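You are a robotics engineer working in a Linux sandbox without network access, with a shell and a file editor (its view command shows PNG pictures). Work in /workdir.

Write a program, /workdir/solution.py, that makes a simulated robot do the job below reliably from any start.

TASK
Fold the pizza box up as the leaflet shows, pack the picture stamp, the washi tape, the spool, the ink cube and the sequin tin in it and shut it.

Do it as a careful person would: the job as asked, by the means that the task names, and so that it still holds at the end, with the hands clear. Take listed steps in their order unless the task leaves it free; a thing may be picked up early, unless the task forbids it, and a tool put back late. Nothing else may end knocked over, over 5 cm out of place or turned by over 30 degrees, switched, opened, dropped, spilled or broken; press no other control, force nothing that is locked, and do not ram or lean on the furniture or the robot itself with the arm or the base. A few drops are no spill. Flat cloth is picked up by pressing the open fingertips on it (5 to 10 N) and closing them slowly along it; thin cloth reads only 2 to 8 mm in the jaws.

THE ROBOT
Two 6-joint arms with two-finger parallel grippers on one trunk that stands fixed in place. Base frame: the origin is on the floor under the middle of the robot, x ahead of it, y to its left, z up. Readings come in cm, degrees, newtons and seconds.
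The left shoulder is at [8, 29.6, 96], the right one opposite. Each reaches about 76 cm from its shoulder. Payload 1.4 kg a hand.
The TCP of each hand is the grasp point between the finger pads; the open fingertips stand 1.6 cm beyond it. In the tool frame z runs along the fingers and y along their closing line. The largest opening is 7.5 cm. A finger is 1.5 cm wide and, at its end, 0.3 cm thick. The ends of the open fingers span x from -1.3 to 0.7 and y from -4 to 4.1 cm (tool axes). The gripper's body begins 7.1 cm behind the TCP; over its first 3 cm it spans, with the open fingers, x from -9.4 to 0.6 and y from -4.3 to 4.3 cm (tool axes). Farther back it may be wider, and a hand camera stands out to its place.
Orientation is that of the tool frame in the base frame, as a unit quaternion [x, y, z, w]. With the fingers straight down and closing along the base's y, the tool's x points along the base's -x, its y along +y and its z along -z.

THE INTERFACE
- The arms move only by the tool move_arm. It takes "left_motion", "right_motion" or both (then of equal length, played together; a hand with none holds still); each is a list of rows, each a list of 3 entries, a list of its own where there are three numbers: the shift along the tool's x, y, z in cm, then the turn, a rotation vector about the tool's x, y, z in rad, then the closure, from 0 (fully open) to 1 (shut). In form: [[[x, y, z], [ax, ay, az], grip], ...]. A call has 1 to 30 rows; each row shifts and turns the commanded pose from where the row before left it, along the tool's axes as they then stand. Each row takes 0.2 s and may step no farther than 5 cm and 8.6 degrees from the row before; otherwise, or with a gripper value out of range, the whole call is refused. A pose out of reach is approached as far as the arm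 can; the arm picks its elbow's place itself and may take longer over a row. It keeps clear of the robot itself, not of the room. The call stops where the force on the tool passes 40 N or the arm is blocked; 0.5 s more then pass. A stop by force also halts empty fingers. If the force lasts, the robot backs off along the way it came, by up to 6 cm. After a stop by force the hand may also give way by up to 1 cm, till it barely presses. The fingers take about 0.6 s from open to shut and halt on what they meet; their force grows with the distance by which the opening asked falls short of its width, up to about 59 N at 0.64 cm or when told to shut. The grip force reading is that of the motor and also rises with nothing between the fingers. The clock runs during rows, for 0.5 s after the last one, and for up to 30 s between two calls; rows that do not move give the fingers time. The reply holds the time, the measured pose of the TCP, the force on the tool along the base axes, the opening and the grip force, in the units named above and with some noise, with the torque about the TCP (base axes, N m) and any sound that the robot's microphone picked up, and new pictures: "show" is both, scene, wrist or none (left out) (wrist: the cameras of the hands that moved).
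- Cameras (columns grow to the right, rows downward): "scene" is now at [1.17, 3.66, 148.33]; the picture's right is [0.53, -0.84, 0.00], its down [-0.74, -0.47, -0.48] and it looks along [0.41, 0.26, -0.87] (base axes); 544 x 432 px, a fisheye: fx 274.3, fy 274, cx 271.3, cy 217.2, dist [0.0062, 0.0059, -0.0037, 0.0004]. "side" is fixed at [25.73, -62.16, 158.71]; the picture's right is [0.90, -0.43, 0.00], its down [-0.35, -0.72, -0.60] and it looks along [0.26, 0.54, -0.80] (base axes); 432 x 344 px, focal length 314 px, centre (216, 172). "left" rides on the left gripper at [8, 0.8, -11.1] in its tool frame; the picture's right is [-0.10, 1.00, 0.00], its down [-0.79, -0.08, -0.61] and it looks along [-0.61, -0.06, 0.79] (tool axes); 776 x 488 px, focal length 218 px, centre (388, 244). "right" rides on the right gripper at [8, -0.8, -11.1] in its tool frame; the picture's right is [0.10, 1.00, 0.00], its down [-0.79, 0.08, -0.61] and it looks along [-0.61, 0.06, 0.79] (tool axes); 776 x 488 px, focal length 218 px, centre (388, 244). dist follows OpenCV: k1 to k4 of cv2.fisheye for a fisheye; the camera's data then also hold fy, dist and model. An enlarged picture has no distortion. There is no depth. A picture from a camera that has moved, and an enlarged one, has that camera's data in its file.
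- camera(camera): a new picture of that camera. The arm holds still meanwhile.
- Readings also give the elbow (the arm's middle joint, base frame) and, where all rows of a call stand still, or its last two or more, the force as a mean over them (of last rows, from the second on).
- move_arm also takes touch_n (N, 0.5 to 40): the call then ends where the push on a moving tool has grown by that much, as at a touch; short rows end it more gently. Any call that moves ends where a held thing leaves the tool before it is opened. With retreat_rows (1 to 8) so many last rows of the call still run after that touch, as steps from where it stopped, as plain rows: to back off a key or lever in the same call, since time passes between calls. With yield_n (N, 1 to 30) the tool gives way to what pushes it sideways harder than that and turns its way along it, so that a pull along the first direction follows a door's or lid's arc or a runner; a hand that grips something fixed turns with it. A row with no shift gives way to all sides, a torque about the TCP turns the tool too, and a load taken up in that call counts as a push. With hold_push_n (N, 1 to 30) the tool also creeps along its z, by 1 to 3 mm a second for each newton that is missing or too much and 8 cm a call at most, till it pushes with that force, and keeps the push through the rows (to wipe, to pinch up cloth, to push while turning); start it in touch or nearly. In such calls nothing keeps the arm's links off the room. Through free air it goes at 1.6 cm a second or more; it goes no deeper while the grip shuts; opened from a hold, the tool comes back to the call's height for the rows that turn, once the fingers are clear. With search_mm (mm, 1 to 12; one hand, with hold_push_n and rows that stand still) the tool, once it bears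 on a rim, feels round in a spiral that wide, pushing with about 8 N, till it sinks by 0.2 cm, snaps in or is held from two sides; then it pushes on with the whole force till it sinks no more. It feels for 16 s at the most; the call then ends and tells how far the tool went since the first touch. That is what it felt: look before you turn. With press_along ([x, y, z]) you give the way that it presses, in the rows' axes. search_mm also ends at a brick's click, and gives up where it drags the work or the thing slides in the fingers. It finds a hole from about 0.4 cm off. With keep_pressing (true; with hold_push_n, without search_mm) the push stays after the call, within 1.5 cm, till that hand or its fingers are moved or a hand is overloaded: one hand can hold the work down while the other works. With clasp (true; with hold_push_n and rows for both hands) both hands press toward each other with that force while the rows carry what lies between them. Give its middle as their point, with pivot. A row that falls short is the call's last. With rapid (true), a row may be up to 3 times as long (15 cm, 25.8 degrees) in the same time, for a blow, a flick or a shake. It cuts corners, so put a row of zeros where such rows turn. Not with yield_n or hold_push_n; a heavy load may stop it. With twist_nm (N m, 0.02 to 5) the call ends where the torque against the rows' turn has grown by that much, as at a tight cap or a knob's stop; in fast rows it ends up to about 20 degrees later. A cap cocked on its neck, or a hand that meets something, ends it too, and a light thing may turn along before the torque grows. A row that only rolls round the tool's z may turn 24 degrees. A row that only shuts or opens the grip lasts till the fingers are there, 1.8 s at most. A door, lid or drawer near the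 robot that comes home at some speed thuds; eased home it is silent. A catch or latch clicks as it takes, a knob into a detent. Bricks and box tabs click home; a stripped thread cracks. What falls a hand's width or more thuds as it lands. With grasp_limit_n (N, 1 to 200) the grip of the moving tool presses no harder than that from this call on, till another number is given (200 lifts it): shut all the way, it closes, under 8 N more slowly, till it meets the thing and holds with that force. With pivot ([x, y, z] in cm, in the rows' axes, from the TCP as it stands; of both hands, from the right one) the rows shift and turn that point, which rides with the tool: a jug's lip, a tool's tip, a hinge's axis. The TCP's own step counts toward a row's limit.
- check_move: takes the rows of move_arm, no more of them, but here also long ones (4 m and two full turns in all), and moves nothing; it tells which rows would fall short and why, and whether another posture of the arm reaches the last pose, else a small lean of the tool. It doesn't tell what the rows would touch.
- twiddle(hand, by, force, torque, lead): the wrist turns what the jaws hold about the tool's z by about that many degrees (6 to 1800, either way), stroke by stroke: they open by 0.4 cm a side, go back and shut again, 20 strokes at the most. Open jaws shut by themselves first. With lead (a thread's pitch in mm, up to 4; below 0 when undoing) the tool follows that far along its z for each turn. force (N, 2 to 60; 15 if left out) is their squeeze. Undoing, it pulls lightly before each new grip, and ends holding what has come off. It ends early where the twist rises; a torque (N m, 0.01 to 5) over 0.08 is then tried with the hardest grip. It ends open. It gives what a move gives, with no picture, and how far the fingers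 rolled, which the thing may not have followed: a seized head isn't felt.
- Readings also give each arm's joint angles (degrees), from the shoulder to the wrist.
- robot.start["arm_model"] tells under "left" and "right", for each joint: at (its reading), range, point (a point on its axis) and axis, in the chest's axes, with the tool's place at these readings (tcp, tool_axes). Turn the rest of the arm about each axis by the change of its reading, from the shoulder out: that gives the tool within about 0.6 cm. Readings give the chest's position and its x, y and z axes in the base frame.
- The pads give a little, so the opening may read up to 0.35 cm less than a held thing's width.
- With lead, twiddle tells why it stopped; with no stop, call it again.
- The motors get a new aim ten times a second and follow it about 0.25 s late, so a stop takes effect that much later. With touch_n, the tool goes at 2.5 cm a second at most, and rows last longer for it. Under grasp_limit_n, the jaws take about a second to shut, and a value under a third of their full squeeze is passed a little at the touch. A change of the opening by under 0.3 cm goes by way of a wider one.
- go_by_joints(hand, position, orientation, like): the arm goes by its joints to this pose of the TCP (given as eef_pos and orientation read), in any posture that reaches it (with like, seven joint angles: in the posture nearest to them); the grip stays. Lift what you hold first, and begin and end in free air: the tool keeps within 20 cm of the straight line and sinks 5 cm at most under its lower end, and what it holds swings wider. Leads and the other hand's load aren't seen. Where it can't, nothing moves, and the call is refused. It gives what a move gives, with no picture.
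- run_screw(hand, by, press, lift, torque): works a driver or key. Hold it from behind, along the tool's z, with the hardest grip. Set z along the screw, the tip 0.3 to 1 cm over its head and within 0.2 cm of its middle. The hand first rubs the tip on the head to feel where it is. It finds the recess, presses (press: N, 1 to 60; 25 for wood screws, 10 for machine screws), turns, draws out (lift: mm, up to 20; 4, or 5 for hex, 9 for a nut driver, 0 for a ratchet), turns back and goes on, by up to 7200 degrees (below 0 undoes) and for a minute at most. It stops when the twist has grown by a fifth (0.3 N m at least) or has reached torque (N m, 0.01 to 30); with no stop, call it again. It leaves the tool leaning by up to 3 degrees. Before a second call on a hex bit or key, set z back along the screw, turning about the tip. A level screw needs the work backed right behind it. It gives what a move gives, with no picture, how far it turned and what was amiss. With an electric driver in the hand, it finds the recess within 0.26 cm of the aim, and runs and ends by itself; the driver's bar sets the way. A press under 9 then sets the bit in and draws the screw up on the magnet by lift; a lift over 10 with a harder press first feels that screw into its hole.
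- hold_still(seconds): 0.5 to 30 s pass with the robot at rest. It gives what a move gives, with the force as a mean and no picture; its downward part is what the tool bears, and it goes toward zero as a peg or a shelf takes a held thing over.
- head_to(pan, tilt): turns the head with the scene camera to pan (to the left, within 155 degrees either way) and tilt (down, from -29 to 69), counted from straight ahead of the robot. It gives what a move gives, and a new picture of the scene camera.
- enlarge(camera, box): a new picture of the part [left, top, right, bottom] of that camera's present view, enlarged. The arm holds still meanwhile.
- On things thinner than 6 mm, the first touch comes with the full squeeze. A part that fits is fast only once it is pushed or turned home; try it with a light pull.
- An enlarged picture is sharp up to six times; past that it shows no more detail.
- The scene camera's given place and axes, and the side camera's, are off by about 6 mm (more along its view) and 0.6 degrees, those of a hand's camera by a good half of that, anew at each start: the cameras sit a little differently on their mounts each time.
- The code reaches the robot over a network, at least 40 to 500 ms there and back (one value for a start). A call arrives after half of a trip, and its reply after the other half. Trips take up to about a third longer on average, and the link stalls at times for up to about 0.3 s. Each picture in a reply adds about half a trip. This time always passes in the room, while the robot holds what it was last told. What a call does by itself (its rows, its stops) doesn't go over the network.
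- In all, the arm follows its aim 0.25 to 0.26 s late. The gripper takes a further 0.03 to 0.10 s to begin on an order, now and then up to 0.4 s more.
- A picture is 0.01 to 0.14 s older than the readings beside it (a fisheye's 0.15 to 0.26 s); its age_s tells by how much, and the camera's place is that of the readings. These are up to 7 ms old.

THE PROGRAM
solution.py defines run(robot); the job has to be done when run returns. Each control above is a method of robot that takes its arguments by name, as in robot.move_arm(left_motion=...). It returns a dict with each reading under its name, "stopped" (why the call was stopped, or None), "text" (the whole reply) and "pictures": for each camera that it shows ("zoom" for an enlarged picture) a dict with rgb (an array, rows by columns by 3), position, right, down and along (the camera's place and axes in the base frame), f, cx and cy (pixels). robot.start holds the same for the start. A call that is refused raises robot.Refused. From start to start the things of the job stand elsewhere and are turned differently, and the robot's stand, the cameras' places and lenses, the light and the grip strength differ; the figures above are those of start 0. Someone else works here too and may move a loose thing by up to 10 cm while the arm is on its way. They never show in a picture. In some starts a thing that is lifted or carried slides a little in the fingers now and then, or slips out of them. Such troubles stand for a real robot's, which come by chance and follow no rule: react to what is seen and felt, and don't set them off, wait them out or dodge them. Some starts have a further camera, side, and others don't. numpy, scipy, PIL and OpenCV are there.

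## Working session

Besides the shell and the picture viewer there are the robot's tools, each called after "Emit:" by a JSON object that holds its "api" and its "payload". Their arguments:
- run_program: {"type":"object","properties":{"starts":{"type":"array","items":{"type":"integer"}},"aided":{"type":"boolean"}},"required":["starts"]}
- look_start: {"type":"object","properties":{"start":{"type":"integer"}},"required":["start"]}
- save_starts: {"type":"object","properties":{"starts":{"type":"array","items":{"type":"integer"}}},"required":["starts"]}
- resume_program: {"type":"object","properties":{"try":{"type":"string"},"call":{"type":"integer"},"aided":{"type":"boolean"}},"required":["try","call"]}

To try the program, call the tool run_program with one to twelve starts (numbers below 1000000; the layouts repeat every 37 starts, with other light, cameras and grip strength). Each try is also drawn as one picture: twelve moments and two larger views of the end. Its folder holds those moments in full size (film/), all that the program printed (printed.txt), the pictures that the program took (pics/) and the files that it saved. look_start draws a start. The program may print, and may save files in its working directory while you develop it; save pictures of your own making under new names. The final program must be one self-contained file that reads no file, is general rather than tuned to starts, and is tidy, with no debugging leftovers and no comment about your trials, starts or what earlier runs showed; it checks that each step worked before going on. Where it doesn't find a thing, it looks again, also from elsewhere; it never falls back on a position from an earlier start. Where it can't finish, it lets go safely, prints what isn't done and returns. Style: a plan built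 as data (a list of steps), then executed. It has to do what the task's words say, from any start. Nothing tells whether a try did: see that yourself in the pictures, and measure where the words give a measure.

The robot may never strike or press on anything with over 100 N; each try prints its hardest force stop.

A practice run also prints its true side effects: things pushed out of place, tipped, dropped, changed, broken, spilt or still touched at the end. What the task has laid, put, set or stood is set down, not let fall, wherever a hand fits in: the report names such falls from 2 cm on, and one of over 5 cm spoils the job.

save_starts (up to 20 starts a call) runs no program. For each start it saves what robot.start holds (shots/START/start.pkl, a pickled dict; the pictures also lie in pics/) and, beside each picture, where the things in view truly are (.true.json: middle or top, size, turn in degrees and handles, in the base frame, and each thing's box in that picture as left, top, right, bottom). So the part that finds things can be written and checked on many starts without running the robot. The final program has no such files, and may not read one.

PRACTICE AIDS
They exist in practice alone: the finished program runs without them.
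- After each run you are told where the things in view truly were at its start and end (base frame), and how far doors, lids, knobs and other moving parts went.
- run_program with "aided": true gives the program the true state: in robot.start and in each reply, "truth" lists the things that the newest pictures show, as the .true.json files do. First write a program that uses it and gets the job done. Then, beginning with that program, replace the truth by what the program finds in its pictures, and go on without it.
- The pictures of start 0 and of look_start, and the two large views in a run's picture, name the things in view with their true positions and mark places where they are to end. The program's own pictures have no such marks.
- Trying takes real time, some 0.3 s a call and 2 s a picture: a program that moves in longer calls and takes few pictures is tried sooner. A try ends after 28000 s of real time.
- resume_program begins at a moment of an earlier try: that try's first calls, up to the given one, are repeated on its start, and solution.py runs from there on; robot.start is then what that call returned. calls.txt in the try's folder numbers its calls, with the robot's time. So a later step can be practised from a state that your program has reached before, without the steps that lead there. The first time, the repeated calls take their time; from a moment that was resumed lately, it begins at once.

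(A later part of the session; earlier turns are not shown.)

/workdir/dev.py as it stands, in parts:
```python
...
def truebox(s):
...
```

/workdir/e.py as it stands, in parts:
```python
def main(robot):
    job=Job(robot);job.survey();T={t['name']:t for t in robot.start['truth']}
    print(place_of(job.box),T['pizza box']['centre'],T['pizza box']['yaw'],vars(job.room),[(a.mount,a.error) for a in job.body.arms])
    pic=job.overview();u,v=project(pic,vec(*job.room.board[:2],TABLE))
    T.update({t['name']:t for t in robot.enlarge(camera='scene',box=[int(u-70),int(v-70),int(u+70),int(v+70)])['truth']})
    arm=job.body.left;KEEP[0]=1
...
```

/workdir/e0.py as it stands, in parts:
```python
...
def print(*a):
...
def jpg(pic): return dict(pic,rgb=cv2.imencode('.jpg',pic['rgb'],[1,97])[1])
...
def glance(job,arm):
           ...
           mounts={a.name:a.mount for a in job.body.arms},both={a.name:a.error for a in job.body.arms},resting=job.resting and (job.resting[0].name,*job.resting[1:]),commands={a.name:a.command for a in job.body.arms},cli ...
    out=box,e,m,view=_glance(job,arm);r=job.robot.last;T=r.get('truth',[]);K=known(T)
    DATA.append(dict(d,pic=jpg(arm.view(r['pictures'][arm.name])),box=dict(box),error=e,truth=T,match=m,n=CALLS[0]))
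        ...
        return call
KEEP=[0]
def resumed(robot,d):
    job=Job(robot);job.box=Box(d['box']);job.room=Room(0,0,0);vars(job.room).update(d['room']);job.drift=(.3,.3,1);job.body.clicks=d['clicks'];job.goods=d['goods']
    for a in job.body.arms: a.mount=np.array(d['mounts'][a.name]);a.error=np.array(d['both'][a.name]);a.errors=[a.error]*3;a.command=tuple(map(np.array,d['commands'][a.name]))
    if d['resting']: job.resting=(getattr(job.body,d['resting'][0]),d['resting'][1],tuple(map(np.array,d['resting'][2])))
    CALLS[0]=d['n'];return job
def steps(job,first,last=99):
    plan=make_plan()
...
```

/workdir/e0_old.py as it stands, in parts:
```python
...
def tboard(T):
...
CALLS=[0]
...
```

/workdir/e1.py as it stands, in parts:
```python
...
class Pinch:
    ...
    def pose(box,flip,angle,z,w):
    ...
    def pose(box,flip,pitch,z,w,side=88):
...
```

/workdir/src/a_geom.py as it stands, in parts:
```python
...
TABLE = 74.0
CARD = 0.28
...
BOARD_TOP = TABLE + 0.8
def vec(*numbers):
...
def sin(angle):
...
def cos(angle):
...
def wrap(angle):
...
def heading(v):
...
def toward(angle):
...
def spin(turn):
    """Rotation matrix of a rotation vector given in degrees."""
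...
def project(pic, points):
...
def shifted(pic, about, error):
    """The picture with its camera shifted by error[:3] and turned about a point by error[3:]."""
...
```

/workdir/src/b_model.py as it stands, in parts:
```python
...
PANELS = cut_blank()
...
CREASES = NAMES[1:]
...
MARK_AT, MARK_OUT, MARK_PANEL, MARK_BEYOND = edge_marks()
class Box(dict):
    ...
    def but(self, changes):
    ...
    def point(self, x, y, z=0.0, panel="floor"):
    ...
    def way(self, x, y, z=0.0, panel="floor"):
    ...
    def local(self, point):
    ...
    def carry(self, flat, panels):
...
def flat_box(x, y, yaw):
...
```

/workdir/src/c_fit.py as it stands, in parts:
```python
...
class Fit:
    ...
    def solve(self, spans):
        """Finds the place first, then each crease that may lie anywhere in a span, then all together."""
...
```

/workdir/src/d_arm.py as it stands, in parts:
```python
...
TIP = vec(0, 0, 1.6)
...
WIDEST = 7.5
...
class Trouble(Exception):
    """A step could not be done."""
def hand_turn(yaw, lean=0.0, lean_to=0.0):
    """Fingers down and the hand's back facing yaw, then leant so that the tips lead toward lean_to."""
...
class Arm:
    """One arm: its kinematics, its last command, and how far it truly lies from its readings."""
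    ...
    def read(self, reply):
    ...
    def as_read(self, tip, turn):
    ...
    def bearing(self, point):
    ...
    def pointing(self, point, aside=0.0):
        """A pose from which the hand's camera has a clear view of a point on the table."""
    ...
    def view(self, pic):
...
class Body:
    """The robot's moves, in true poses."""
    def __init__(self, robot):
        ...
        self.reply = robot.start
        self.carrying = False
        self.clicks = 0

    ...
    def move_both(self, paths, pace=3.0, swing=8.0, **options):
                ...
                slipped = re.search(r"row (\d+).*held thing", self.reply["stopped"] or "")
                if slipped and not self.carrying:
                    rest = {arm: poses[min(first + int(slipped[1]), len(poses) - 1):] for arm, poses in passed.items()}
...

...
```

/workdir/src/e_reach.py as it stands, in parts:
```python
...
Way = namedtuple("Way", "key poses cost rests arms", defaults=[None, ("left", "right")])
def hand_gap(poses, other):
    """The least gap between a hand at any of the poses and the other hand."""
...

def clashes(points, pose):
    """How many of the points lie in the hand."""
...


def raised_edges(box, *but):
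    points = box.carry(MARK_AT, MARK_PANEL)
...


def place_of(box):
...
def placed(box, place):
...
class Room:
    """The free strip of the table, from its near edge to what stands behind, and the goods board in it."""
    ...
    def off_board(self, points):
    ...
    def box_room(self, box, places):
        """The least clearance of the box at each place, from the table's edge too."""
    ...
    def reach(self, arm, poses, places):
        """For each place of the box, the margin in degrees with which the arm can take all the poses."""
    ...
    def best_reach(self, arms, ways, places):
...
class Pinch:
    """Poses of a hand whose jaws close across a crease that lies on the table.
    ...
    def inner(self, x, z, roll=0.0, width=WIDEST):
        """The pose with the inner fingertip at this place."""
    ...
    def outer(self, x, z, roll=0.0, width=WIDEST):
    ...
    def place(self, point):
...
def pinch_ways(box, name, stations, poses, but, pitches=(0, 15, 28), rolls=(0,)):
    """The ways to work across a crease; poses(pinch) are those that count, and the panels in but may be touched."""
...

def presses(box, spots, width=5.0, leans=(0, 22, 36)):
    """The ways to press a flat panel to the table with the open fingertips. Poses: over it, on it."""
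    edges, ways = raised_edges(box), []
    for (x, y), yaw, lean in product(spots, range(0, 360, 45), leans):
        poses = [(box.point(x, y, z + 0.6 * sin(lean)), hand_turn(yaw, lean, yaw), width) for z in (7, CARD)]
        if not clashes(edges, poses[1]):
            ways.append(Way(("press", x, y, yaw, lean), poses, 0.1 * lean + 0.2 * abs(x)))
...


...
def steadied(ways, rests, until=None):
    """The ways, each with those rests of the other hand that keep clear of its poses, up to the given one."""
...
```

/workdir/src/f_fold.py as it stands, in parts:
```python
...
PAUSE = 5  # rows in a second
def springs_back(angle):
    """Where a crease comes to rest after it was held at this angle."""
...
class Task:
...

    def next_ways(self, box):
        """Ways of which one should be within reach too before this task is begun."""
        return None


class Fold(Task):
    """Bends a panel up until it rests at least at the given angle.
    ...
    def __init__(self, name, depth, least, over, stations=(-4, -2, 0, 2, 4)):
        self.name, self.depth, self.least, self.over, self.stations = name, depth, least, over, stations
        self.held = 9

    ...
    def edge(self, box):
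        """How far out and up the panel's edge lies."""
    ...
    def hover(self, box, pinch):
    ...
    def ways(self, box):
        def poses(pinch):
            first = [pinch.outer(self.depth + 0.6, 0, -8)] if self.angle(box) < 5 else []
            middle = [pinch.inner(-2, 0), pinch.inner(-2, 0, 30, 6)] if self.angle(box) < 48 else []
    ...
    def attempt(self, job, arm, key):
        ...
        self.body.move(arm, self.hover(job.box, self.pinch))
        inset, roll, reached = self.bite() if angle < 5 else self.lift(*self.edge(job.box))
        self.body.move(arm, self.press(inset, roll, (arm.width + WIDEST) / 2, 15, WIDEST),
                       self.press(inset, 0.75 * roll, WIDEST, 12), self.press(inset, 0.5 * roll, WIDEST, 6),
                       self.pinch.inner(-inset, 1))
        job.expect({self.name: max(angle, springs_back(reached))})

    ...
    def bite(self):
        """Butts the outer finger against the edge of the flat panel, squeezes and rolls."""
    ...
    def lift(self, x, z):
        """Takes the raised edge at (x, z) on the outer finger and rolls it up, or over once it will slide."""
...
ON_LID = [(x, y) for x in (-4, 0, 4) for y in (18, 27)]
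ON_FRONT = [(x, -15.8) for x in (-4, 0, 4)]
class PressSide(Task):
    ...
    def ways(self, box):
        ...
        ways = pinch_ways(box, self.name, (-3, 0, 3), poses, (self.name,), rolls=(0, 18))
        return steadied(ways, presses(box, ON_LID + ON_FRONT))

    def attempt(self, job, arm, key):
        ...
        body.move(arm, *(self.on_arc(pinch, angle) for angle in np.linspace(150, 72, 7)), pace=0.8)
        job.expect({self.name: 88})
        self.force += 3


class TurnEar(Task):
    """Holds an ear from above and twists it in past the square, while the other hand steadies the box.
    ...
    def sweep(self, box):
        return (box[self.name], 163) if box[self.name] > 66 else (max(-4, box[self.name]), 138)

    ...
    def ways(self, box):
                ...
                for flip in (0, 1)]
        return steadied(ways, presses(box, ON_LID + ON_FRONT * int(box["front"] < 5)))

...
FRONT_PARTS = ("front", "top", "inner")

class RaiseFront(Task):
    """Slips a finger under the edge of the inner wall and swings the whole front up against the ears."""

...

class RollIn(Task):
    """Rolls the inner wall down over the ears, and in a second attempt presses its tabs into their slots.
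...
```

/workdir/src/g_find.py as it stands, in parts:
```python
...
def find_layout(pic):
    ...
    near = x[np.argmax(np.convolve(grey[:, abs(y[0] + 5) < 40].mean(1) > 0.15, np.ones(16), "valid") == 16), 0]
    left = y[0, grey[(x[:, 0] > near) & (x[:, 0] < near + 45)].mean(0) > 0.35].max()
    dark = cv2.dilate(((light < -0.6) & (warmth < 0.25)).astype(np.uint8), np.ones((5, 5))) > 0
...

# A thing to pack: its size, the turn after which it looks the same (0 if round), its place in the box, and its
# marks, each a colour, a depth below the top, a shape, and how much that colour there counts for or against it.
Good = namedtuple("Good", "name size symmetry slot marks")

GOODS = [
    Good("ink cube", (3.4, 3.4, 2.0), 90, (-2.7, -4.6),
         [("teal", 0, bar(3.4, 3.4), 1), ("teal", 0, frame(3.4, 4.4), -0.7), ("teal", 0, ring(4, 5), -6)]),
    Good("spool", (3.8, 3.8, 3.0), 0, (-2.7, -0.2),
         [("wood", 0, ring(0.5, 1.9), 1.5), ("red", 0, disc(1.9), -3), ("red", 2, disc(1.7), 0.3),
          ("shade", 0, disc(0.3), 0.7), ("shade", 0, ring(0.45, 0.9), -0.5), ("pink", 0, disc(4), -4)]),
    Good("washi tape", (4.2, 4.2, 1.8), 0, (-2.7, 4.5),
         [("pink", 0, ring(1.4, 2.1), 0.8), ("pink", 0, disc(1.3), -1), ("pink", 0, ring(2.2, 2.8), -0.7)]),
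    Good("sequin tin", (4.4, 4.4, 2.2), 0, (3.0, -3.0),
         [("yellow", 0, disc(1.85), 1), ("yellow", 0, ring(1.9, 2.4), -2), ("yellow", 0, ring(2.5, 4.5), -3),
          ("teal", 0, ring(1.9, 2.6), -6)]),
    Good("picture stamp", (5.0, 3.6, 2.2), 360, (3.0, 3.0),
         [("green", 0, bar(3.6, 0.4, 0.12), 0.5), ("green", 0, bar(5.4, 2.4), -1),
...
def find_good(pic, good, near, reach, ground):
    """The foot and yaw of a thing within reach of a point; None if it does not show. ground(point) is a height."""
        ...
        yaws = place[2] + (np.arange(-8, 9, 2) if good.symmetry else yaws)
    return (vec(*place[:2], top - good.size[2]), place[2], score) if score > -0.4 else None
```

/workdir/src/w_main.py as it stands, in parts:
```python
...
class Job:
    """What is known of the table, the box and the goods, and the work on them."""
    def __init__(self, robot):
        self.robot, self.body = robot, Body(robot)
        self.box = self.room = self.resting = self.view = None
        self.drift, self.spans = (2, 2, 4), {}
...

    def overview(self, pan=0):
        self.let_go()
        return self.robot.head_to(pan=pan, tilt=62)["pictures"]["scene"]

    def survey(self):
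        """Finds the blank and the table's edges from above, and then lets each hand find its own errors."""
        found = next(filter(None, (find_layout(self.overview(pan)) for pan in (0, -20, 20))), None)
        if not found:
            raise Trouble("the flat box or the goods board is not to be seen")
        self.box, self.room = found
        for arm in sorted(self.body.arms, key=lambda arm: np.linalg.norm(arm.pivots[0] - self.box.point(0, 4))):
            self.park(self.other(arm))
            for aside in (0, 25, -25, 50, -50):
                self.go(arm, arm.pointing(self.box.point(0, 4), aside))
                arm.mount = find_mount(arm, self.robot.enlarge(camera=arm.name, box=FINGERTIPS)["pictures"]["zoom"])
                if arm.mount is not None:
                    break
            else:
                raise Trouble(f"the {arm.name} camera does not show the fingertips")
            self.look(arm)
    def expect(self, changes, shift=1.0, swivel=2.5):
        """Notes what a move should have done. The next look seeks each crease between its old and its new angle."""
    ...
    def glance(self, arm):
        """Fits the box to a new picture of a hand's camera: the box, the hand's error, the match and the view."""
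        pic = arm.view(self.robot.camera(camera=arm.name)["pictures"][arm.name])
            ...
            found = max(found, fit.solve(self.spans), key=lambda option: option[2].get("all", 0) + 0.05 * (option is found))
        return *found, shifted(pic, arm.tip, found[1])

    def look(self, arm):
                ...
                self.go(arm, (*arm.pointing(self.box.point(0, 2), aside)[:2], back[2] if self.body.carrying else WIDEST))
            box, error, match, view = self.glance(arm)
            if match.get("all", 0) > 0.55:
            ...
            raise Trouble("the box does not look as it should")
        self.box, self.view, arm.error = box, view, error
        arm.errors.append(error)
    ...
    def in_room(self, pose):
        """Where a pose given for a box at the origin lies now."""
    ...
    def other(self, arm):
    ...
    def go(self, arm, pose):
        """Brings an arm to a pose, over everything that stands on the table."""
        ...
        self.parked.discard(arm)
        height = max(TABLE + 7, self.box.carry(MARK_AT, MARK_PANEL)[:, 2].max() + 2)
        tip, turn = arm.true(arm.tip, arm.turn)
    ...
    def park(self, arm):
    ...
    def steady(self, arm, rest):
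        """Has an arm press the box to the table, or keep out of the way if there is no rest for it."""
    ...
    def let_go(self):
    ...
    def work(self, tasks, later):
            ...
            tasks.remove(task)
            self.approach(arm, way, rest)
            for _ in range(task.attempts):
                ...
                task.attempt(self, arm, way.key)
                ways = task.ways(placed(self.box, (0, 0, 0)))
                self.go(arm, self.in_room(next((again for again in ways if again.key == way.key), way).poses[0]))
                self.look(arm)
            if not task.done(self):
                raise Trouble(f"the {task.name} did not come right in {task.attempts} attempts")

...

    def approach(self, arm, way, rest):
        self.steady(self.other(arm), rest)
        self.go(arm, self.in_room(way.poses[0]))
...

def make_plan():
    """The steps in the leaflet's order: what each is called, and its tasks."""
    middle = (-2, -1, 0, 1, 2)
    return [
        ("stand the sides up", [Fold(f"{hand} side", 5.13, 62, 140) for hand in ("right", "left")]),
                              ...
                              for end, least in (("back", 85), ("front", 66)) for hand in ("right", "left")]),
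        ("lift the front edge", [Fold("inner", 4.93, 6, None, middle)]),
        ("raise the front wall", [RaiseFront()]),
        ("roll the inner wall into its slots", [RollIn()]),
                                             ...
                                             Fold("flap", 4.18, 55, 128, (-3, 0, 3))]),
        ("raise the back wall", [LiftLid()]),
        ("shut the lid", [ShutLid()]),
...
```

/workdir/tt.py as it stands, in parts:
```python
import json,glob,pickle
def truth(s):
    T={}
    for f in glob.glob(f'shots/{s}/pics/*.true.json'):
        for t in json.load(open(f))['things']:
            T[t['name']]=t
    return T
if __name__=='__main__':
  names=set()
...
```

```bash
cd /workdir && grep -n "inner" runs/078_start14/out.txt | head -8; cat > src/g_pack.py <<'EOF'
# Packing.


def rim(good, foot, yaw):
    """Points around the top of a thing."""
    length, width, height = good.size
    ways = np.array([toward(angle) for angle in range(0, 360, 15)])
    if good.symmetry:
        ways /= abs(ways).max(1, keepdims=True)
    return foot + (ways * (length / 2, width / 2, 0)) @ spin(-Z * yaw) + height * Z


class Pack(Task):
    """Picks a thing up from above, carries it over the wall and sets it down at its place in the box."""

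    attempts = 7

    def __init__(self, good):
        self.good, self.name = good, good.name
        self.job, self.packed = None, False

    def prepare(self, job):
        self.job = job
        self.seek()

    def done(self, job):
        return self.packed

    def spot(self, pic, near, reach):
        found = find_good(pic, self.good, near, reach, self.job.ground)
        if found:
            self.job.goods[self.name] = found
        return found

    def seek(self):
        """Finds the thing with the head camera: where it was, on the board, in the box or between the two."""
        job = self.job
        board, box = vec(*job.room.board[:2], TABLE), job.box.point(0, 0)
        for near in (*job.goods.get(self.name, ())[:1], board, box, (board + box) / 2):
            if self.spot(job.close_up(near), near, 22):
                return
        arm = job.body.left
        for near in (board, box):
            job.go(arm, arm.pointing(near))
            if self.spot(job.picture(arm), near, 22):
                return
        raise Trouble(f"the {self.name} is not to be seen")

    def width(self, yaw):
        return self.good.size[yaw % 180 == 90]

    @staticmethod
    def grip(foot, yaw, lean, width, rise=0.0):
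        tip = foot + toward(yaw) * (sin(lean) - 0.5) + Z * (0.35 + 0.6 * sin(lean) + rise)
        return tip, hand_turn(yaw, lean, yaw), width

    def pick_yaw(self, arm, key):
        """The hand's best yaw to take the thing so that it can be set down in a way; None if there is none."""
        job, (yaw, lean) = self.job, key
        foot, lies = job.goods[self.name]
        others = [rim(good, *job.goods[good.name]) for good in GOODS if good is not self.good]
        points = np.vstack([raised_edges(job.box), *others])
        options = []
        for turn in lies + yaw - 90 + np.arange(0, 360, min(180, self.good.symmetry) or 15):
            poses = [self.grip(foot, turn, lean, self.width(yaw) + 1.5, rise) for rise in (0, 8)]
            margin = min(arm.solve(*arm.as_read(*pose[:2]))[1] for pose in poses)
            if margin > 0:
                askew = abs(wrap(turn - arm.bearing(foot)))
                options.append((min(margin, 8) - 0.05 * askew - 2 * clashes(points, poses[0]), turn))
        return max(options)[1] if options else None

    def ways(self, box):
        others = [rim(good, box.point(*good.slot, CARD), 90) for good in GOODS if good is not self.good]
        points, slot, ways = np.vstack([raised_edges(box), *others]), box.point(*self.good.slot, CARD), []
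        for key in product(range(0, 360, 90 if self.good.symmetry else 30), (5, 18, 28, 38)):
            poses = [self.grip(slot, *key, self.width(key[0]) + 0.9, rise) for rise in (8, 4, 0)]
            if not any(clashes(points, pose) for pose in poses):
                arms = [arm.name for arm in self.job.body.arms if self.pick_yaw(arm, key) is not None]
                ways.append(Way(key, poses, 0.2 * abs(key[1] - 18) + 3 * abs(cos(key[0])), None, arms))
        return ways

    def approach(self, job, arm, way, rest):
        job.park(job.other(arm))

    def pick(self, arm, key):
        """Follows the thing until it lies still under the hand, and lifts it. Tells whether it is held."""
        job, move, lean = self.job, self.job.body.move, key[1]
        for _ in range(5):
            foot, yaw = job.goods[self.name][0], self.pick_yaw(arm, key)
            if yaw is None:
                return False
            job.go(arm, self.grip(foot, yaw, lean, WIDEST, 7))
            if not self.spot(job.picture(arm), foot, 14):
                self.seek()
            elif np.linalg.norm(job.goods[self.name][0] - foot) < 1.5 and self.pick_yaw(arm, key) is not None:
                break
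        else:
            return False
        foot, lies = job.goods[self.name]
        if self.good.symmetry:
            yaw += (lies - yaw + 45) % 90 - 45
        opening = self.width(key[0]) + (1.2 if job.in_box(foot) else 2.4)
        down = move(arm, *(self.grip(foot, yaw, lean, opening, rise) for rise in (4, 0, 0)), pace=1)
        if down:
            move(arm, *[self.grip(foot, yaw, lean, 0)] * 8, grasp_limit_n=16)
        held = down and self.holds(arm, key)
        move(arm, *(self.grip(foot, yaw, lean, 0 if held else opening, rise) for rise in (0, 0, 0, 7.5)), pace=1.5)
        return held

    def holds(self, arm, key):
        return abs(arm.width - self.width(key[0]) + 0.1) < 0.5

    def attempt(self, job, arm, key):
        def at_slot(width, rise):
            return self.grip(job.box.point(*self.good.slot, CARD), job.box["yaw"] + key[0], key[1], width, rise)

        if not (self.pick(arm, key) and self.holds(arm, key)):
            return
        job.go(arm, at_slot(0, 8))
        job.expect({}, 0.5, 1)
        job.look(arm)
        job.go(arm, at_slot(0, 7))
        if self.holds(arm, key):
            move, opening = job.body.move, arm.width + 1
            move(arm, at_slot(0, 1), at_slot(0, 0.4), *[at_slot(0, -0.05)] * 3, pace=1)
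            move(arm, *[at_slot(opening, -0.05)] * 5, at_slot(opening, 8), pace=1.2)
            job.goods[self.name] = (job.box.point(*self.good.slot, CARD), job.box["yaw"] + 90)

    def check(self, job, arm, way):
        for aside in (0, 50, -50):
            job.go(arm, arm.pointing(job.goods[self.name][0], aside))
            if job.in_box(job.goods[self.name][0]):
                job.look(arm)
            if self.spot(job.picture(arm), job.goods[self.name][0], 10):
                break
        else:
            self.seek()
        self.packed = np.linalg.norm(job.box.local(job.goods[self.name][0])[:2] - self.good.slot) < 1.3


EOF
python3 - <<'EOF'
def sub(p,*pairs):
    s=open(p).read()
    for a,b in pairs:
        assert a in s,(p,a)
        s=s.replace(a,b)
    open(p,'w').write(s)
open('/workdir/ed.py','w').write('''def sub(p,*pairs):
    import glob
    p=p if '.' in p else glob.glob(f'/workdir/src/*_{p}.py')[0]
    s=open(p).read()
    for a,b in zip(pairs[::2],pairs[1::2]):
        if isinstance(a,tuple):
            i=s.index(a[0]);j=s.index(a[1],i) if a[1] else len(s);s=s[:i]+b+s[j:]
        else:
            assert a in s,(p,a)
            s=s.replace(a,b)
    open(p,'w').write(s)
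''')
from ed import sub
sub('find','''place[2], score) if score > -0.4 else None''','''place[2]) if score > good.least else None''',
'name size symmetry slot marks','name size symmetry slot least marks',
'(-2.7, -4.6),','(-2.7, -4.6), 0.2,','(-2.7, -0.2),','(-2.7, -0.2), 0.17,','(-2.7, 4.5),','(-2.7, 4.5), 0.2,','(3.0, -3.0),','(3.0, -3.0), 0.33,','(3.0, 3.0),','(3.0, 3.0), 0.2,',
('# A thing to pack','Good ='),'''# A thing to pack: its size, the turn after which it looks the same (0 if round), its place in the box, the least
# likeness to know it by, and its marks: a colour, a depth below the top, a shape, and a weight for or against it.
''',
'''    left = y[0, grey[(x[:, 0] > near) & (x[:, 0] < near + 45)].mean(0) > 0.35].max()''','''    left = y[0, grey[(x[:, 0] > near) & (x[:, 0] < near + 45)].mean(0) > 0.35].max(initial=0)''')
sub('arm','''        self.carrying = False
''','',' and not self.carrying','')
sub('reach',('def clashes','def raised_edges'),'''def clashes(points, pose, margin=0.0):
    """How many of the points lie in the hand."""
    tip, turn, width = pose
    x, y, z = ((points - tip) @ turn).T
    y, h = abs(y), -z
    beyond_pad = y - width / 2
    finger = [h, 8.7 - h, x + 0.9 + 0.87 * h, 0.9 - x, beyond_pad, 0.6 + 0.27 * h - beyond_pad]
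    palm = [h - 8, 21 - h, x + 10, 1.5 - x, 5.2 - y]
    camera = [h - 11.3, 17 - h, x, 10.7 - x, 3.5 - y]
    return int(np.any([np.min(part, 0) > -margin for part in (finger, palm, camera)], 0).sum())


''','''def presses(box, spots, width=5.0, leans=(0, 22, 36)):
    """The ways to press a flat panel to the table with the open fingertips. Poses: over it, on it."""
    edges, ways = raised_edges(box), []''','''def presses(box, spots, width=5.0, leans=(0, 22, 36), changes=()):
    """The ways to press a flat panel to the table, clear of the panels through all changes. Poses: over it, on it."""
    edges, ways = np.vstack([raised_edges(box.but(change)) for change in ({}, *changes)]), []''','if not clashes(edges, poses[1]):','if not clashes(edges, poses[1], 0.7):')
sub('fold','''    def next_ways(self, box):
        """Ways of which one should be within reach too before this task is begun."""
        return None
''','''    def prepare(self, job):
        """Finds what the task has to know besides the box."""

    def next_ways(self, box):
        """Ways of which one should be within reach too before this task is begun."""

    def approach(self, job, arm, way, rest):
        job.steady(job.other(arm), rest)
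        job.go(arm, job.in_room(way.poses[0]))
        job.look(arm)

    def check(self, job, arm, way):
        ways = self.ways(placed(job.box, (0, 0, 0)))
        job.go(arm, job.in_room(next((again for again in ways if again.key == way.key), way).poses[0]))
        job.look(arm)
''','self.held = 9','self.held, self.lifted_from = 9, None',
'''        inset, roll, reached = self.bite() if angle < 5 else self.lift(*self.edge(job.box))
''','''        flat = angle < 5 or self.lifted_from is not None and angle < min(12, self.lifted_from + 2)
        self.lifted_from = None if flat else angle
        inset, roll, reached = self.bite() if flat else self.lift(*self.edge(job.box))
''','''job.expect({self.name: max(angle, springs_back(reached))})''','''job.expect(self.outcome(max(angle, springs_back(reached))))

    def outcome(self, angle):
        return {self.name: angle}''','if self.angle(box) < 5 else []','if self.angle(box) < 12 else []',
'''        return steadied(ways, presses(box, ON_LID + ON_FRONT))''','''        swept = [{self.name: angle} for angle in range(60, 170, 20)]
        return steadied(ways, presses(box, ON_LID + ON_FRONT, changes=swept))''',
'''        job.expect({self.name: 88})
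        self.force += 3''','''        job.expect({self.name: 88, **{ear: job.box[ear] for ear in CREASES if PANELS[ear][0] == self.name}})
        self.force += 2''',
'''        return (box[self.name], 163) if box[self.name] > 66 else (max(-4, box[self.name]), 138)''','''        return box[self.name], 163 if box[self.name] > 66 else 138''',
'''        return steadied(ways, presses(box, ON_LID + ON_FRONT * int(box["front"] < 5)))''','''        return steadied(ways, presses(box, ON_LID + ON_FRONT, changes=[{self.name: angle} for angle in angles]))''',
('class RaiseFront','class RollIn'),'''class LiftEdge(Fold):
    """Bends the inner wall up a little, at the two creases of the wall's top."""

    def __init__(self):
        super().__init__("inner", 4.93, 6, None)

    def angle(self, box):
        return box["top"] + box["inner"]

    def outcome(self, angle):
        return {"top": angle / 4, "inner": angle / 4}


class RaiseFront(Task):
    """Lifts the edge of the inner wall, slips a finger under it and swings the whole front up against the ears."""

    name = "front wall"
    attempts = 6

    def __init__(self):
        self.lift = LiftEdge()

    def done(self, job):
        return job.box["front"] > 38

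    @staticmethod
    def on_arc(pinch, angle, radius):
        return pinch.outer(radius * cos(angle), radius * sin(angle) - CARD, min(-10, 0.45 * angle - 40))

    def ways(self, box):
        def poses(pinch):
            x, z = pinch.place(box.point(0, -19.35, 0, "inner"))
            lifting = [pinch.inner(3, 0), pinch.inner(3, 0, 28, 6)] if box["front"] < 12 else []
            return [pinch.outer(x + 1, z + 4, -15), *lifting,
                    *(self.on_arc(pinch, angle, radius) for angle, radius in ((0, 11.7), (50, 9.4), (95, 9.4)))]
        return steadied(pinch_ways(box, "front", (-1, 0, 1), poses, FRONT_PARTS), presses(box, ON_LID))

    def attempt(self, job, arm, key):
        for _ in range(2 * (job.box["front"] < 12 and self.lift.angle(job.box) < 16)):
            self.lift.attempt(job, arm, key)
            job.body.move(arm, self.lift.hover(job.box, self.lift.pinch))
            job.look(arm)
        box, move, pinch = job.box, job.body.move, Pinch(job.box, "front", *key)
        x, z = pinch.place(box.point(0, -19.35, 0, "inner"))
        low = max(-CARD + 0.05, z - 2.2)
        move(arm, pinch.outer(x + 1, z + 2, -40), pinch.outer(x + 1, low, -40), pinch.outer(x - 1.3, low, -40), pace=0.7)
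        first, radius = heading((x - 1.3, low + CARD)), np.hypot(x, z) - 1.4
        angles = [*np.linspace(first, 97, 24)[1:], *[97] * 6 * PAUSE, *np.linspace(97, 50, 8)]
        move(arm, *(self.on_arc(pinch, angle, radius) for angle in angles))
        move(arm, self.on_arc(pinch, 42, 11), self.on_arc(pinch, 52, 14))
        job.expect({"front": 45, "top": box["top"], "inner": box["inner"]})


''')
sub('main',('    def overview','    def survey'),'''    def overview(self, pan=0):
        self.let_go()
        return self.robot.head_to(pan=pan, tilt=62)["pictures"]["scene"]

    def close_up(self, point):
        scene = self.overview()
        u, v = np.clip(project(scene, point), 85, np.array(scene["rgb"].shape[1::-1]) - 85).astype(int).tolist()
        return self.robot.enlarge(camera="scene", box=[u - 80, v - 80, u + 80, v + 80])["pictures"]["zoom"]

    def picture(self, arm):
        return shifted(arm.view(self.robot.camera(camera=arm.name)["pictures"][arm.name]), arm.tip, arm.error)

    def in_box(self, point):
        return abs(self.box.local(point)[:2]).max() < 8

    def ground(self, point):
        return TABLE + CARD if self.in_box(point) else BOARD_TOP if self.room.off_board(point) < 0.3 else TABLE

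''',' = self.view = None',' = None',"the box, the hand's error, the match and the view.","the box, the hand's error and how well they match.",
'return *found, shifted(pic, arm.tip, found[1])','return found','box, error, match, view =','box, error, match =','self.box, self.view, arm.error = box, view, error','self.box, arm.error = box, error',
'''height = max(TABLE + 7, self.box.carry(MARK_AT, MARK_PANEL)[:, 2].max() + 2)''','''height = max(TABLE + 7, self.box.carry(MARK_AT, MARK_PANEL)[:, 2].max() + 2 if self.box else 0)''',
'self.approach(arm, way, rest)','task.approach(self, arm, way, rest)',
('''                ways = task.ways(placed(self.box''','''            if not task.done(self):
                raise'''),'''                task.check(self, arm, way)
''',('''
    def approach''','''

def make_plan'''),'',
'''    middle = (-2, -1, 0, 1, 2)
''','','''        ("lift the front edge", [Fold("inner", 4.93, 6, None, middle)]),
''','','''        ("raise the back wall"''','''        ("pack the goods", [Pack(good) for good in GOODS]),
        ("raise the back wall"''','''        job.survey()
''','''        job.survey()
        for task in (task for _, tasks in plan for task in tasks):
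            task.prepare(job)
''')
sub('e0.py','out=box,e,m,view=','out=box,e,m=','''KEEP=[0]''','''KEEP=[0]
_spot=Pack.spot
def spot(s,pic,near,reach):
    f=_spot(s,pic,near,reach);T={t['name']:t for t in s.job.robot.last.get('truth',[])}
    PICS.append(dict(n=CALLS[0],call='spot',good=s.name,near=near,reach=reach,found=f,truth=T,pic=jpg(pic)))
    print(' spot',CALLS[0],s.name,f and f[0].round(1),f and s.name in T and (f[0]-T[s.name]['centre'])[:2].round(1));return f
Pack.spot=spot''')
EOF
cat > sim.py <<'EOF'
from dev import *
import dev,sys
from multiprocessing import Pool
cv2.setNumThreads(1)
G=vars(dev)
exec(open('src/x_dbg.py').read(),G);exec(open('e0.py').read(),G)
exec('def tboard'+open('e0_old.py').read().split('def tboard')[1].split('def calib')[0])
NEAR=[33,33,28,18,28,38,23,33,23,33,33,18,28,28,23,28,33,33,28,28,18,23,28,33,23,33,28,23,18,28,23,23,23,23,18,18,28]
SV=pickle.load(open('runs/033_start14/survey.pkl','rb'))
class Fake:
    class Refused(Exception): pass
    def __init__(s,n):
        s.start=pickle.load(open(f'shots/{n}/start.pkl','rb'));s.start['truth']=list(truth(n).values())
        s.arms={a:Arm(a,s.start) for a in('left','right')};s.r=dict(s.start,stopped=None,text='');s.clock=0;s.bad=0;s.held=0
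    def move_arm(s,**k):
        json.dumps(k);r=s.r=dict(s.r)
        for n,a in s.arms.items():
            rows=k.get(n+'_motion')
            if not rows: continue
            p=np.array(r[n+'_eef_pos']);R=Rotation.from_quat(r[n+'_orientation']).as_matrix();worst=99
            for sh,tu,g in rows:
                assert np.linalg.norm(sh)<=5.0 and np.degrees(np.linalg.norm(tu))<=8.6,(sh,tu)
                p=p+R@sh;R=R@spin(np.degrees(tu));j,m=a.solve(p+R@TIP,R)
                if m<worst: worst=m;w=(p.round(0),j.round(0))
            if worst<-14 and V: print('   margin',n,worst.round(0),*w)
            s.bad+=worst<-14
            r[n+'_eef_pos']=p;r[n+'_orientation']=Rotation.from_matrix(R).as_quat();r[n+'_width']=max(7.5*(1-g),s.held)
            if m>-50: r[n+'_joint angles']=np.insert(j,2,0)
        s.clock+=.2*len(rows or [0]*len(k.get('left_motion',[])))+.8
        return r
    def hold_still(s,seconds): return s.r
    def camera(s,camera): return dict(s.r,pictures={camera:s.start['pictures'][camera]})
    def head_to(s,**k): json.dumps(k);return dict(s.r,pictures={'scene':SV['scene']})
    def enlarge(s,**k): json.dumps(k);return dict(s.r,pictures={'zoom':SV['zoom']})
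SMOKE=sys.argv[1:]==['smoke']
def look(job,arm): job.robot.r.clock+=.5
_look=Job.look;Job.look=look
_seat=RollIn.seat
def seat(s,job,*a): job.body.clicks=2;_seat(s,job,*a)
RollIn.seat=seat
_at=Pack.attempt
def at(s,job,arm,key):
    if V: print(s.name,arm.name,key)
    job.robot.r.held=s.width(key[0]);_at(s,job,arm,key);job.robot.r.held=0
Pack.attempt=at
V=len(sys.argv)==2;G['print']=print
Body.note=G['_note']
def one(n):
    out=[];t=time.time();T=truth(n)
    if not V: G['print']=lambda *a:out.append(' '.join(map(str,a)))
    def survey(job):
        job.box=truebox(n);job.room=Room(NEAR[n]+.5,NEAR[n]+35.5,tboard(T))
        for a in job.body.arms: a.mount=np.zeros(3)
    def spot(s,*a):
        b=s.job.room.board;q,dy={'picture stamp':((-3.4,0),6),'washi tape':((-3.7,9.2),0),'spool':((3.8,4.5),0),'ink cube':((3.9,-5),-9),'sequin tin':((-3.4,-9.3),0)}[s.name]
        return s.job.goods.setdefault(s.name,(spin(Z*b[2])@vec(*q,0)+vec(*b[:2],BOARD_TOP),b[2]+dy))
    Job.survey=survey;Pack.spot=spot
    f=Fake(n);G['_run'](G['Counted'](f))
    print(n,f'cpu {time.time()-t:.0f} clock {f.clock:.0f} bad {f.bad}',''.join('|' if o[:4]=='done' else o[6]+('p' if 'press' in o else 'c') if o[:5]=='shift' else '' if o[:4]=='room' else ' '+o[11:50] for o in out),flush=True)
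if SMOKE:
    G['find_mount']=lambda *a:np.zeros(3)
    job=Job(G['Counted'](Fake(14)));job.survey()
    for g in GOODS: Pack(g).prepare(job)
    job.body.right.read(job.robot.start);_look(job,job.body.right);_look(job,job.body.right)
elif __name__=='__main__': Pool(2).map(one,list(map(int,sys.argv[1:])) or range(37),1)
EOF
export OMP_NUM_THREADS=1; python3 sim.py smoke; python3 sim.py 8
```

```text
32: L34 c210/170 t461 l m0.8 y -13.7 inner 3 Lfear 78
33: L36 c222/180 t483 l m0.8 y -15.2 inner 6
36: L42 c249/201 t540 l m0.8 front 54 top 9 inner 9 Rfear 79
46:stopped, as the inner wall did not come right in 7 attempts; not done: roll the inner wall into its slots, stand the wings and the flap up, raise the back wall, shut the lid, press the lid home
 spot 11 ink cube [29.8 32.5 74.8] [0.4 0.3]
 spot 13 spool [29.2 23.2 74.8] [0.6 0.5]
 spot 15 washi tape [36.1 17.8 74.8] [0.6 0.5]
 spot 17 sequin tin [37.7 36.2 74.8] [0.6 0.5]
 spot 19 picture stamp [36.9 26.9 74.8] [0.7 0.4]
 L0 c20/0 t0 r m0.9 x 44 y -10 yaw 153
done: stand the sides up
done: crease the sides
shift left ('right side', 0, 1, 0, 0) [ 39. -10. 179.] [ 37.  -7. 179.]
shift left ('right side', 0, 1, 0, 0) [ 37.  -7. 179.] [ 39. -10. 159.]
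done: turn the ears in
done: raise the front wall
   margin right -60.0 [38. -1. 77.] [28. 92. nan nan 63. 43.]
done: roll the inner wall into its slots
shift left ('right side', 0, 1, 0, 0) [ 39. -10. 159.] [ 41.  -4. 159.]
done: stand the wings and the flap up
ink cube right (270, 38)
spool left (90, 18)
washi tape left (120, 18)
sequin tin left (90, 18)
picture stamp left (90, 18)
done: pack the goods
done: raise the back wall
shift left ('right side', 0, 1, 0, 0) [ 41.  -4. 159.] [ 43.  -4. 159.]
done: shut the lid
done: press the lid home
8 cpu 21 clock 905 bad 1 
```

```bash
cd /workdir && export OMP_NUM_THREADS=1; timeout 570 python3 sim.py > simall.txt 2>&1; sort -n simall.txt | sed 's/cpu //;s/clock //;s/ cannot be.*//'
```

```text
0 7 312 bad 0 ||rc  the right front ear
1 18 918 bad 0 rc|||||rc|rc||rc||
2 16 885 bad 0 ||lc||lc||||||
3 16 899 bad 2 ||rc|||lc|||||
4 16 895 bad 1 ||rclc|||lc|||||
5 22 982 bad 2 rc||rcrc||rc|rc|lc||lc||
6 19 913 bad 0 rc||rcrc|||rc|||lc||
7 18 911 bad 1 ||rcrc||lc||||||
8 19 905 bad 1 ||lclc|||lc|||lc||
9 6 283 bad 1 ||  the right front ear
10 8 289 bad 0 rc||  the right front ear
11 17 921 bad 0 ||rclc||lc||||||
12 20 933 bad 1 lc||lc||lc||||||
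13 6 284 bad 0 ||  the right front ear
14 15 879 bad 1 ||rc||||||||
15 21 943 bad 0 rc||rcrc||rc||rc||||
16 6 277 bad 0 ||  the right front ear
17 8 287 bad 1 rp||  the right front ear
18 11 331 bad 0 rc||rc  the right front ear
19 18 891 bad 2 |||||rc|rc||rc||
20 8 311 bad 0 ||  the right front ear
21 8 310 bad 0 ||  the right front ear
22 11 342 bad 0 rc||rc  the right front ear
23 21 913 bad 0 ||rc||rc||rc||rc||
24 20 937 bad 0 ||lclc||rc||rc||||
25 21 875 bad 3 rc||rclc||||||||
26 7 281 bad 0 ||  the right front ear
27 19 888 bad 0 ||||||rc||rc||
28 10 337 bad 0 rc||rc  the right front ear
29 18 876 bad 0 ||lc||lc||||||
30 20 898 bad 0 lc||lc|||lc|||||
31 18 868 bad 0 ||rc||lc||||||
32 21 917 bad 1 rc||rclc|||lc|||||
33 18 868 bad 0 ||lc|||rc|||||
34 7 287 bad 0 ||  the right front ear
35 8 296 bad 0 rc||  the right front ear
36 19 912 bad 2 lc||lc||lc||||||
```

```bash
cd /workdir && cat > t3.py <<'EOF'
import sys;sys.argv=['x','1','2']
from sim import *
f=Fake(9);arms=[Arm(a,f.start) for a in('left','right')]
box=flat_box(0,0,0).but({'left side':88,'right side':88,'left back ear':92,'right back ear':92,'left front ear':77})
ways=TurnEar('right front ear',66).ways(box)
print([(w.key,len(w.rests),sorted({r.key[1:3] for r in w.rests})) for w in ways])
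room=Room(18,90,(100,100,0))
P=np.array(list(product(range(32,56,4),range(-36,16,4),range(90,271,10))),float)
for name,ws in (('with rests',ways),('no rests',[w._replace(rests=None) for w in ways])):
    m=room.best_reach(arms,ws,P).reshape(6,13,19)
    print(name,'rows y -36..12; groups x 32..52; yaw 90..270')
    for j in range(13): print(' '.join(''.join('#' if v>3 else '+' if v>0 else '.' for v in m[i,j]) for i in range(0,6,1)))
EOF
python3 t3.py
```

```text
[(0, 134, [(-4, 18), (-4, 27), (0, 18), (0, 27), (4, 18), (4, 27)]), (1, 136, [(-4, 18), (-4, 27), (0, 18), (0, 27), (4, 18), (4, 27)])]
with rests rows y -36..12; groups x 32..52; yaw 90..270
................... ................... ................... ................... ................... ...................
................... ................... ................... ................... ................... ...................
................... ................... ................... ................... ................... ...................
................... ................... ................... ................... ................... ...................
.....##............ ................... ................... ................... ................... ...................
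.....##............ ....###+........... .......#........... ................... ................... ...................
.....##+........... ...#####........... .....###........... .......#........... ................... ...................
.....###........... ...#####........... ...#####+.......... .....####......+... .......##......+... ...................
.....###........... .#.#####+.......... ..#######.......... ....#####......+... ......###.......... ........++.........
....#####.......... .#.######.......... .########.......... ...######+.....+... .....#####......... .......###.........
....#####.......... .#+######+......... +#########......... ..########......... ....######......... ......####.........
....#####.......... .#########......... +#########......... ..########+........ ....######+........ .....+#####........
...+#####.......... .##########........ +##########........ .##########........ ...########........ .....######........
no rests rows y -36..12; groups x 32..52; yaw 90..270
..#######.......... ..+########........ ..+##########...... ..+##########.....# ...##########.....+ .....########.....+
...######.......... ...########........ ...##########+..... ...##########...... ....#########...... .....########......
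....#####.......... ....#######........ ....##########..... ...+##########..... ....##########..... ......########.....
.....####.......... ....+######........ ....+#########..... ....##########+.... .....#########..... .......#######.....
.....####.......... .....######........ .....#########..... .....##########.... ......#########.... .......#######+....
...######.......... ....#######........ .....+########..... .....##########+... .......########.... ........#######....
.########.......... ...########........ .....#########..... ......##########... ........########... .........######+...
#########.......... ..#########........ ...###########..... .....############.. .......#########... ...........#####...
#########.......... +##########........ ..############..... ....############### ......###.########. ........++..####...
#########.......... ###########........ .########+####...+. ...######+.######## .....#####..####### .......###...#####.
#########.......... #########+#........ +#########.###...#. ..########..####### ....######....##### ......####......###
#########.......... ##########......... ##########...#...#. ..########+...##### ....######+.....### .....+#####......##
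#########.......... ###########........ +##########......#. .##########.....### ...########......## .....######......##
```

```bash
cd /workdir && cat > t3.py <<'EOF'
import sys;sys.argv=['x','1','2']
from sim import *
f=Fake(9);arms=[Arm(a,f.start) for a in('left','right')]
box=flat_box(0,0,0).but({'left side':88,'right side':88,'left back ear':92,'right back ear':92,'left front ear':77})
ways=TurnEar('right front ear',66).ways(box)
R=presses(box,[(-6,-18.2),(-2,-18.2),(2,-18.2),(6,-18.2)],2,(36,48))
for w in ways: print(w.key,[(r.key[1],*r.key[3:],round(hand_gap(w.poses,r.poses[1]),1)) for r in R if hand_gap(w.poses,r.poses[1])>-1])
ways=steadied(ways,R)
room=Room(18,90,(100,100,0))
P=np.array(list(product(range(32,56,4),range(-36,-8,4),range(130,231,10))),float)
m=room.best_reach(arms,ways,P).reshape(6,7,11)
for j in range(7): print(' '.join(''.join('#' if v>3 else '+' if v>0 else '.' for v in m[i,j]) for i in range(0,6,1)))
EOF
python3 t3.py | sed 's/np.float64//g'
```

```text
0 [(-6, 0, 36, (1.2)), (-6, 0, 48, (3.7)), (-6, 45, 36, (2.4)), (-6, 45, 48, (4.6)), (-6, 90, 36, (-0.1)), (-6, 90, 48, (2.7)), (-2, 0, 48, (0.4)), (-2, 45, 36, (-0.8)), (-2, 45, 48, (1.5)), (-2, 90, 48, (0.2))]
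1 [(-6, 0, 36, (-0.3)), (-6, 0, 48, (1.5)), (-6, 45, 36, (0.8)), (-6, 45, 48, (2.8)), (-6, 90, 48, (0.7)), (-2, 0, 48, (-0.8)), (-2, 45, 48, (-0.0))]
........... .....##.... .....####.. ......###.. ......###.. .......##..
........... .....##.... .....####+. .....####.. ......###.. ......###..
........... .....##.... .....#####. .....#####. .....#####. ......####.
........... .....##.... .....#####. .....#####+ .....#####. ......####.
........... .....##.... .....#####. .....###### .....###### ......####+
........... .....##.... .....#####. .....###### .....###### .....######
........... .....##.... .....#####. .....###### .....###### .....######
```

```bash
cd /workdir && python3 - <<'EOF'
from ed import sub
sub('fold','''ON_FRONT = [(x, -15.8) for x in (-4, 0, 4)]
''','''ON_FRONT = [(x, -15.8) for x in (-4, 0, 4)]
ON_CORNERS = [(x, -18) for x in (-5.8, 5.8)]
''','''        return steadied(ways, presses(box, ON_LID + ON_FRONT, changes=[{self.name: angle} for angle in angles]))''',
'''        swept = [{self.name: angle} for angle in angles]
        return steadied(ways, presses(box, ON_LID + ON_FRONT, changes=swept) + presses(box, ON_CORNERS, 2, (34, 43), swept))''')
sub('reach','product(spots, range(0, 360, 45), leans)','product(spots, range(0, 360, 30), leans)')
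EOF
export OMP_NUM_THREADS=1; python3 sim.py 0 9 10 13 16 17 18 20 21 22 26 28 34 35 2>&1| sort -n | sed 's/cpu //;s/clock //;s/ cannot be.*//'
```

```text
0 20 932 bad 0 ||rcrc|rc|||rc||||
9 21 929 bad 3 ||rcrc|rc||rc|||||
10 12 383 bad 0 rc||rc|  the front wall
13 20 935 bad 0 ||rcrc|rc||rc|||||
16 19 746 bad 0 ||rcrc||||  the washi tape
17 22 884 bad 2 rp||rc|rc|||||||
18 23 914 bad 0 rc||rc|rc|||||||
20 17 856 bad 0 ||||||||||
21 17 854 bad 1 ||||||||||
22 21 884 bad 0 rc||rcrc||||||||
26 21 913 bad 0 ||rcrc|rc||rc|||||
28 19 907 bad 0 rc||rc|rc|||||||
34 11 367 bad 0 ||rc|  the front wall
35 12 375 bad 1 rc||rc|  the front wall
```

```bash
cd /workdir && cat > t3.py <<'EOF'
import sys;N=int(sys.argv[1]);sys.argv=['x','1','2']
from sim import *
_bp=Room.better_place
def bp(room,arms,box,wanted,needed,later):
    r=_bp(room,arms,box,wanted,needed,later)
    if r is None:
        print(place_of(box),vars(room));o=placed(box,(0,0,0))
        xs=np.arange(6,27,4)+room.near
        P=np.array(list(product(xs,range(-32,4,4),range(120,241,10))),float)
        m=np.max([room.best_reach(arms,w,P) for w in wanted],0).reshape(6,9,13);ok=room.box_room(o,P).reshape(6,9,13)>1.5
        print('x',xs,'y -32..0, yaw 120..240')
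        for j in range(9): print(' '.join(''.join(('#' if k else 'x') if v>3 else ('o' if k else '.') for v,k in zip(m[i,j],ok[i,j])) for i in range(6)))
        print([[(w.key,w.arms) for w in ws] for ws in wanted if len(ws)<15], [(a.name,w.key) for w in holds(o) for a in arms if room.reach(a,w.poses,place_of(box)[None])[0]>2 and w.key[0]!='press' and w.key[1]==0])
    return r
Room.better_place=bp
one(N)
EOF
export OMP_NUM_THREADS=1; python3 t3.py 10 & python3 t3.py 34 > o2; wait; cat o2;  python3 t3.py 16
```

```text
[ 42.86 -28.93 192.07] {'near': 33.5, 'far': 68.5, 'board': (np.float64(53.56204105683183), np.float64(7.329616747368336), np.float64(100.27441205613813))}
x [39.5 43.5 47.5 51.5 55.5 59.5] y -32..0, yaw 120..240
............. ...oo.o.o.... ..ooo.o...... ....o.o...... ............. .............
............. ...oooooo.... ..oooooo..... ....ooo...... .....o....... .............
............. ...o.ooo..... ..ooo.oo..... ....ooo...... .....o....... .............
......x...... ............. ............. ............. ............. .............
......xx..... ............. ............. ............. ............. .............
......xxx.... ........x.... ............. ............. ............. .............
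.......xx.... ........xx... ............. ............. ............. .............
......xxx.... ........xxx.. ............. ............. ............. .............
......xxx.... ........xx... ............. ............. ............. .............
[] [('right', ('right side', 0, 1, 0, 0)), ('right', ('right side', 0, 1, 25, 0)), ('right', ('right side', 0, -1, 0, 0)), ('right', ('right side', 0, -1, 25, 0)), ('right', ('left side', 0, 1, 0, 0)), ('right', ('left side', 0, 1, 25, 0)), ('right', ('left side', 0, -1, 0, 0)), ('right', ('left side', 0, -1, 25, 0))]
10 cpu 13 clock 383 bad 0 rc||rc|  the front wall cannot be reached; not 
[  38.94  -29.02 -190.38] {'near': 18.5, 'far': 53.5, 'board': (np.float64(37.17887393487355), np.float64(9.834860378301054), np.float64(-24.71589438550756))}
x [24.5 28.5 32.5 36.5 40.5 44.5] y -32..0, yaw 120..240
............. ......o...... ......o...... ......o...... ............. .............
............. ..x...oo..... ......oo..... .....oo...... .....o....... .............
............. ............. ..xx......... ...x......... ............. .............
............. ............. ..xx......... ...x......... ....x........ .............
............. ............. ..x.......... ...x......... ............. .............
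............. ............. ..x.......... ............. ............. .............
............. ............. ............. ............. ............. .............
............. ............. ............. ............. ............. .....x.......
............. ......x...... ............. ............. ............. .............
[] [('right', ('right side', 0, 1, 0, 0)), ('right', ('right side', 0, -1, 0, 0)), ('right', ('right side', 0, -1, 25, 0)), ('right', ('left side', 0, 1, 0, 0)), ('right', ('left side', 0, 1, 25, 0)), ('right', ('left side', 0, -1, 0, 0)), ('right', ('left side', 0, -1, 25, 0))]
34 cpu 12 clock 367 bad 0 ||rc|  the front wall cannot be reached; not 
[ 40.89  -9.14 200.52] {'near': 33.5, 'far': 68.5, 'board': (np.float64(60.42866807831037), np.float64(14.339747141512815), np.float64(163.92562971131255))}
x [39.5 43.5 47.5 51.5 55.5 59.5] y -32..0, yaw 120..240
............. ...ooooooo... ooooooooo.... oooooooo..... ....ooo...... .............
............. ...ooooooo... ooooooooo.... oooooooo..... ....ooo...... .............
............. ...ooooooo... ooooooooo.... oooooooo..... ....ooo...... .............
............. ...ooooooo... ooooooooo.... oooooooo..... ....ooo...... .............
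............. ...ooooooo... ooooooooo.... oooooooo..... ....ooo...... .............
............. ...ooooooo... ooooooooo.... oooooooo..... ....ooo...... .............
............. ...oooo..o... ..oooo....... ............. ............. .............
............. ............. ............. ............. ............. .............
............. ............. ............. ............. ............. .............
[[((90, 5), []), ((90, 18), []), ((90, 28), []), ((120, 18), []), ((270, 5), []), ((270, 18), []), ((270, 28), []), ((300, 18), [])]] [('right', ('right side', 0, 1, 0, 0)), ('left', ('right side', 0, 1, 25, 0)), ('right', ('right side', 0, 1, 25, 0)), ('right', ('right side', 0, -1, 0, 0)), ('right', ('right side', 0, -1, 25, 0)), ('right', ('left side', 0, 1, 0, 0)), ('right', ('left side', 0, 1, 25, 0)), ('right', ('left side', 0, -1, 0, 0)), ('left', ('left side', 0, -1, 25, 0)), ('right', ('left side', 0, -1, 25, 0)), ('left', ('front', 0, 1, 0, 0)), ('left', ('front', 0, -1, 0, 0)), ('right', ('front', 0, -1, 0, 0)), ('left', ('front', 0, -1, 25, 0)), ('right', ('front', 0, -1, 25, 0))]
16 cpu 21 clock 746 bad 0 ||rcrc||||  the washi tape cannot be reached; not 
```

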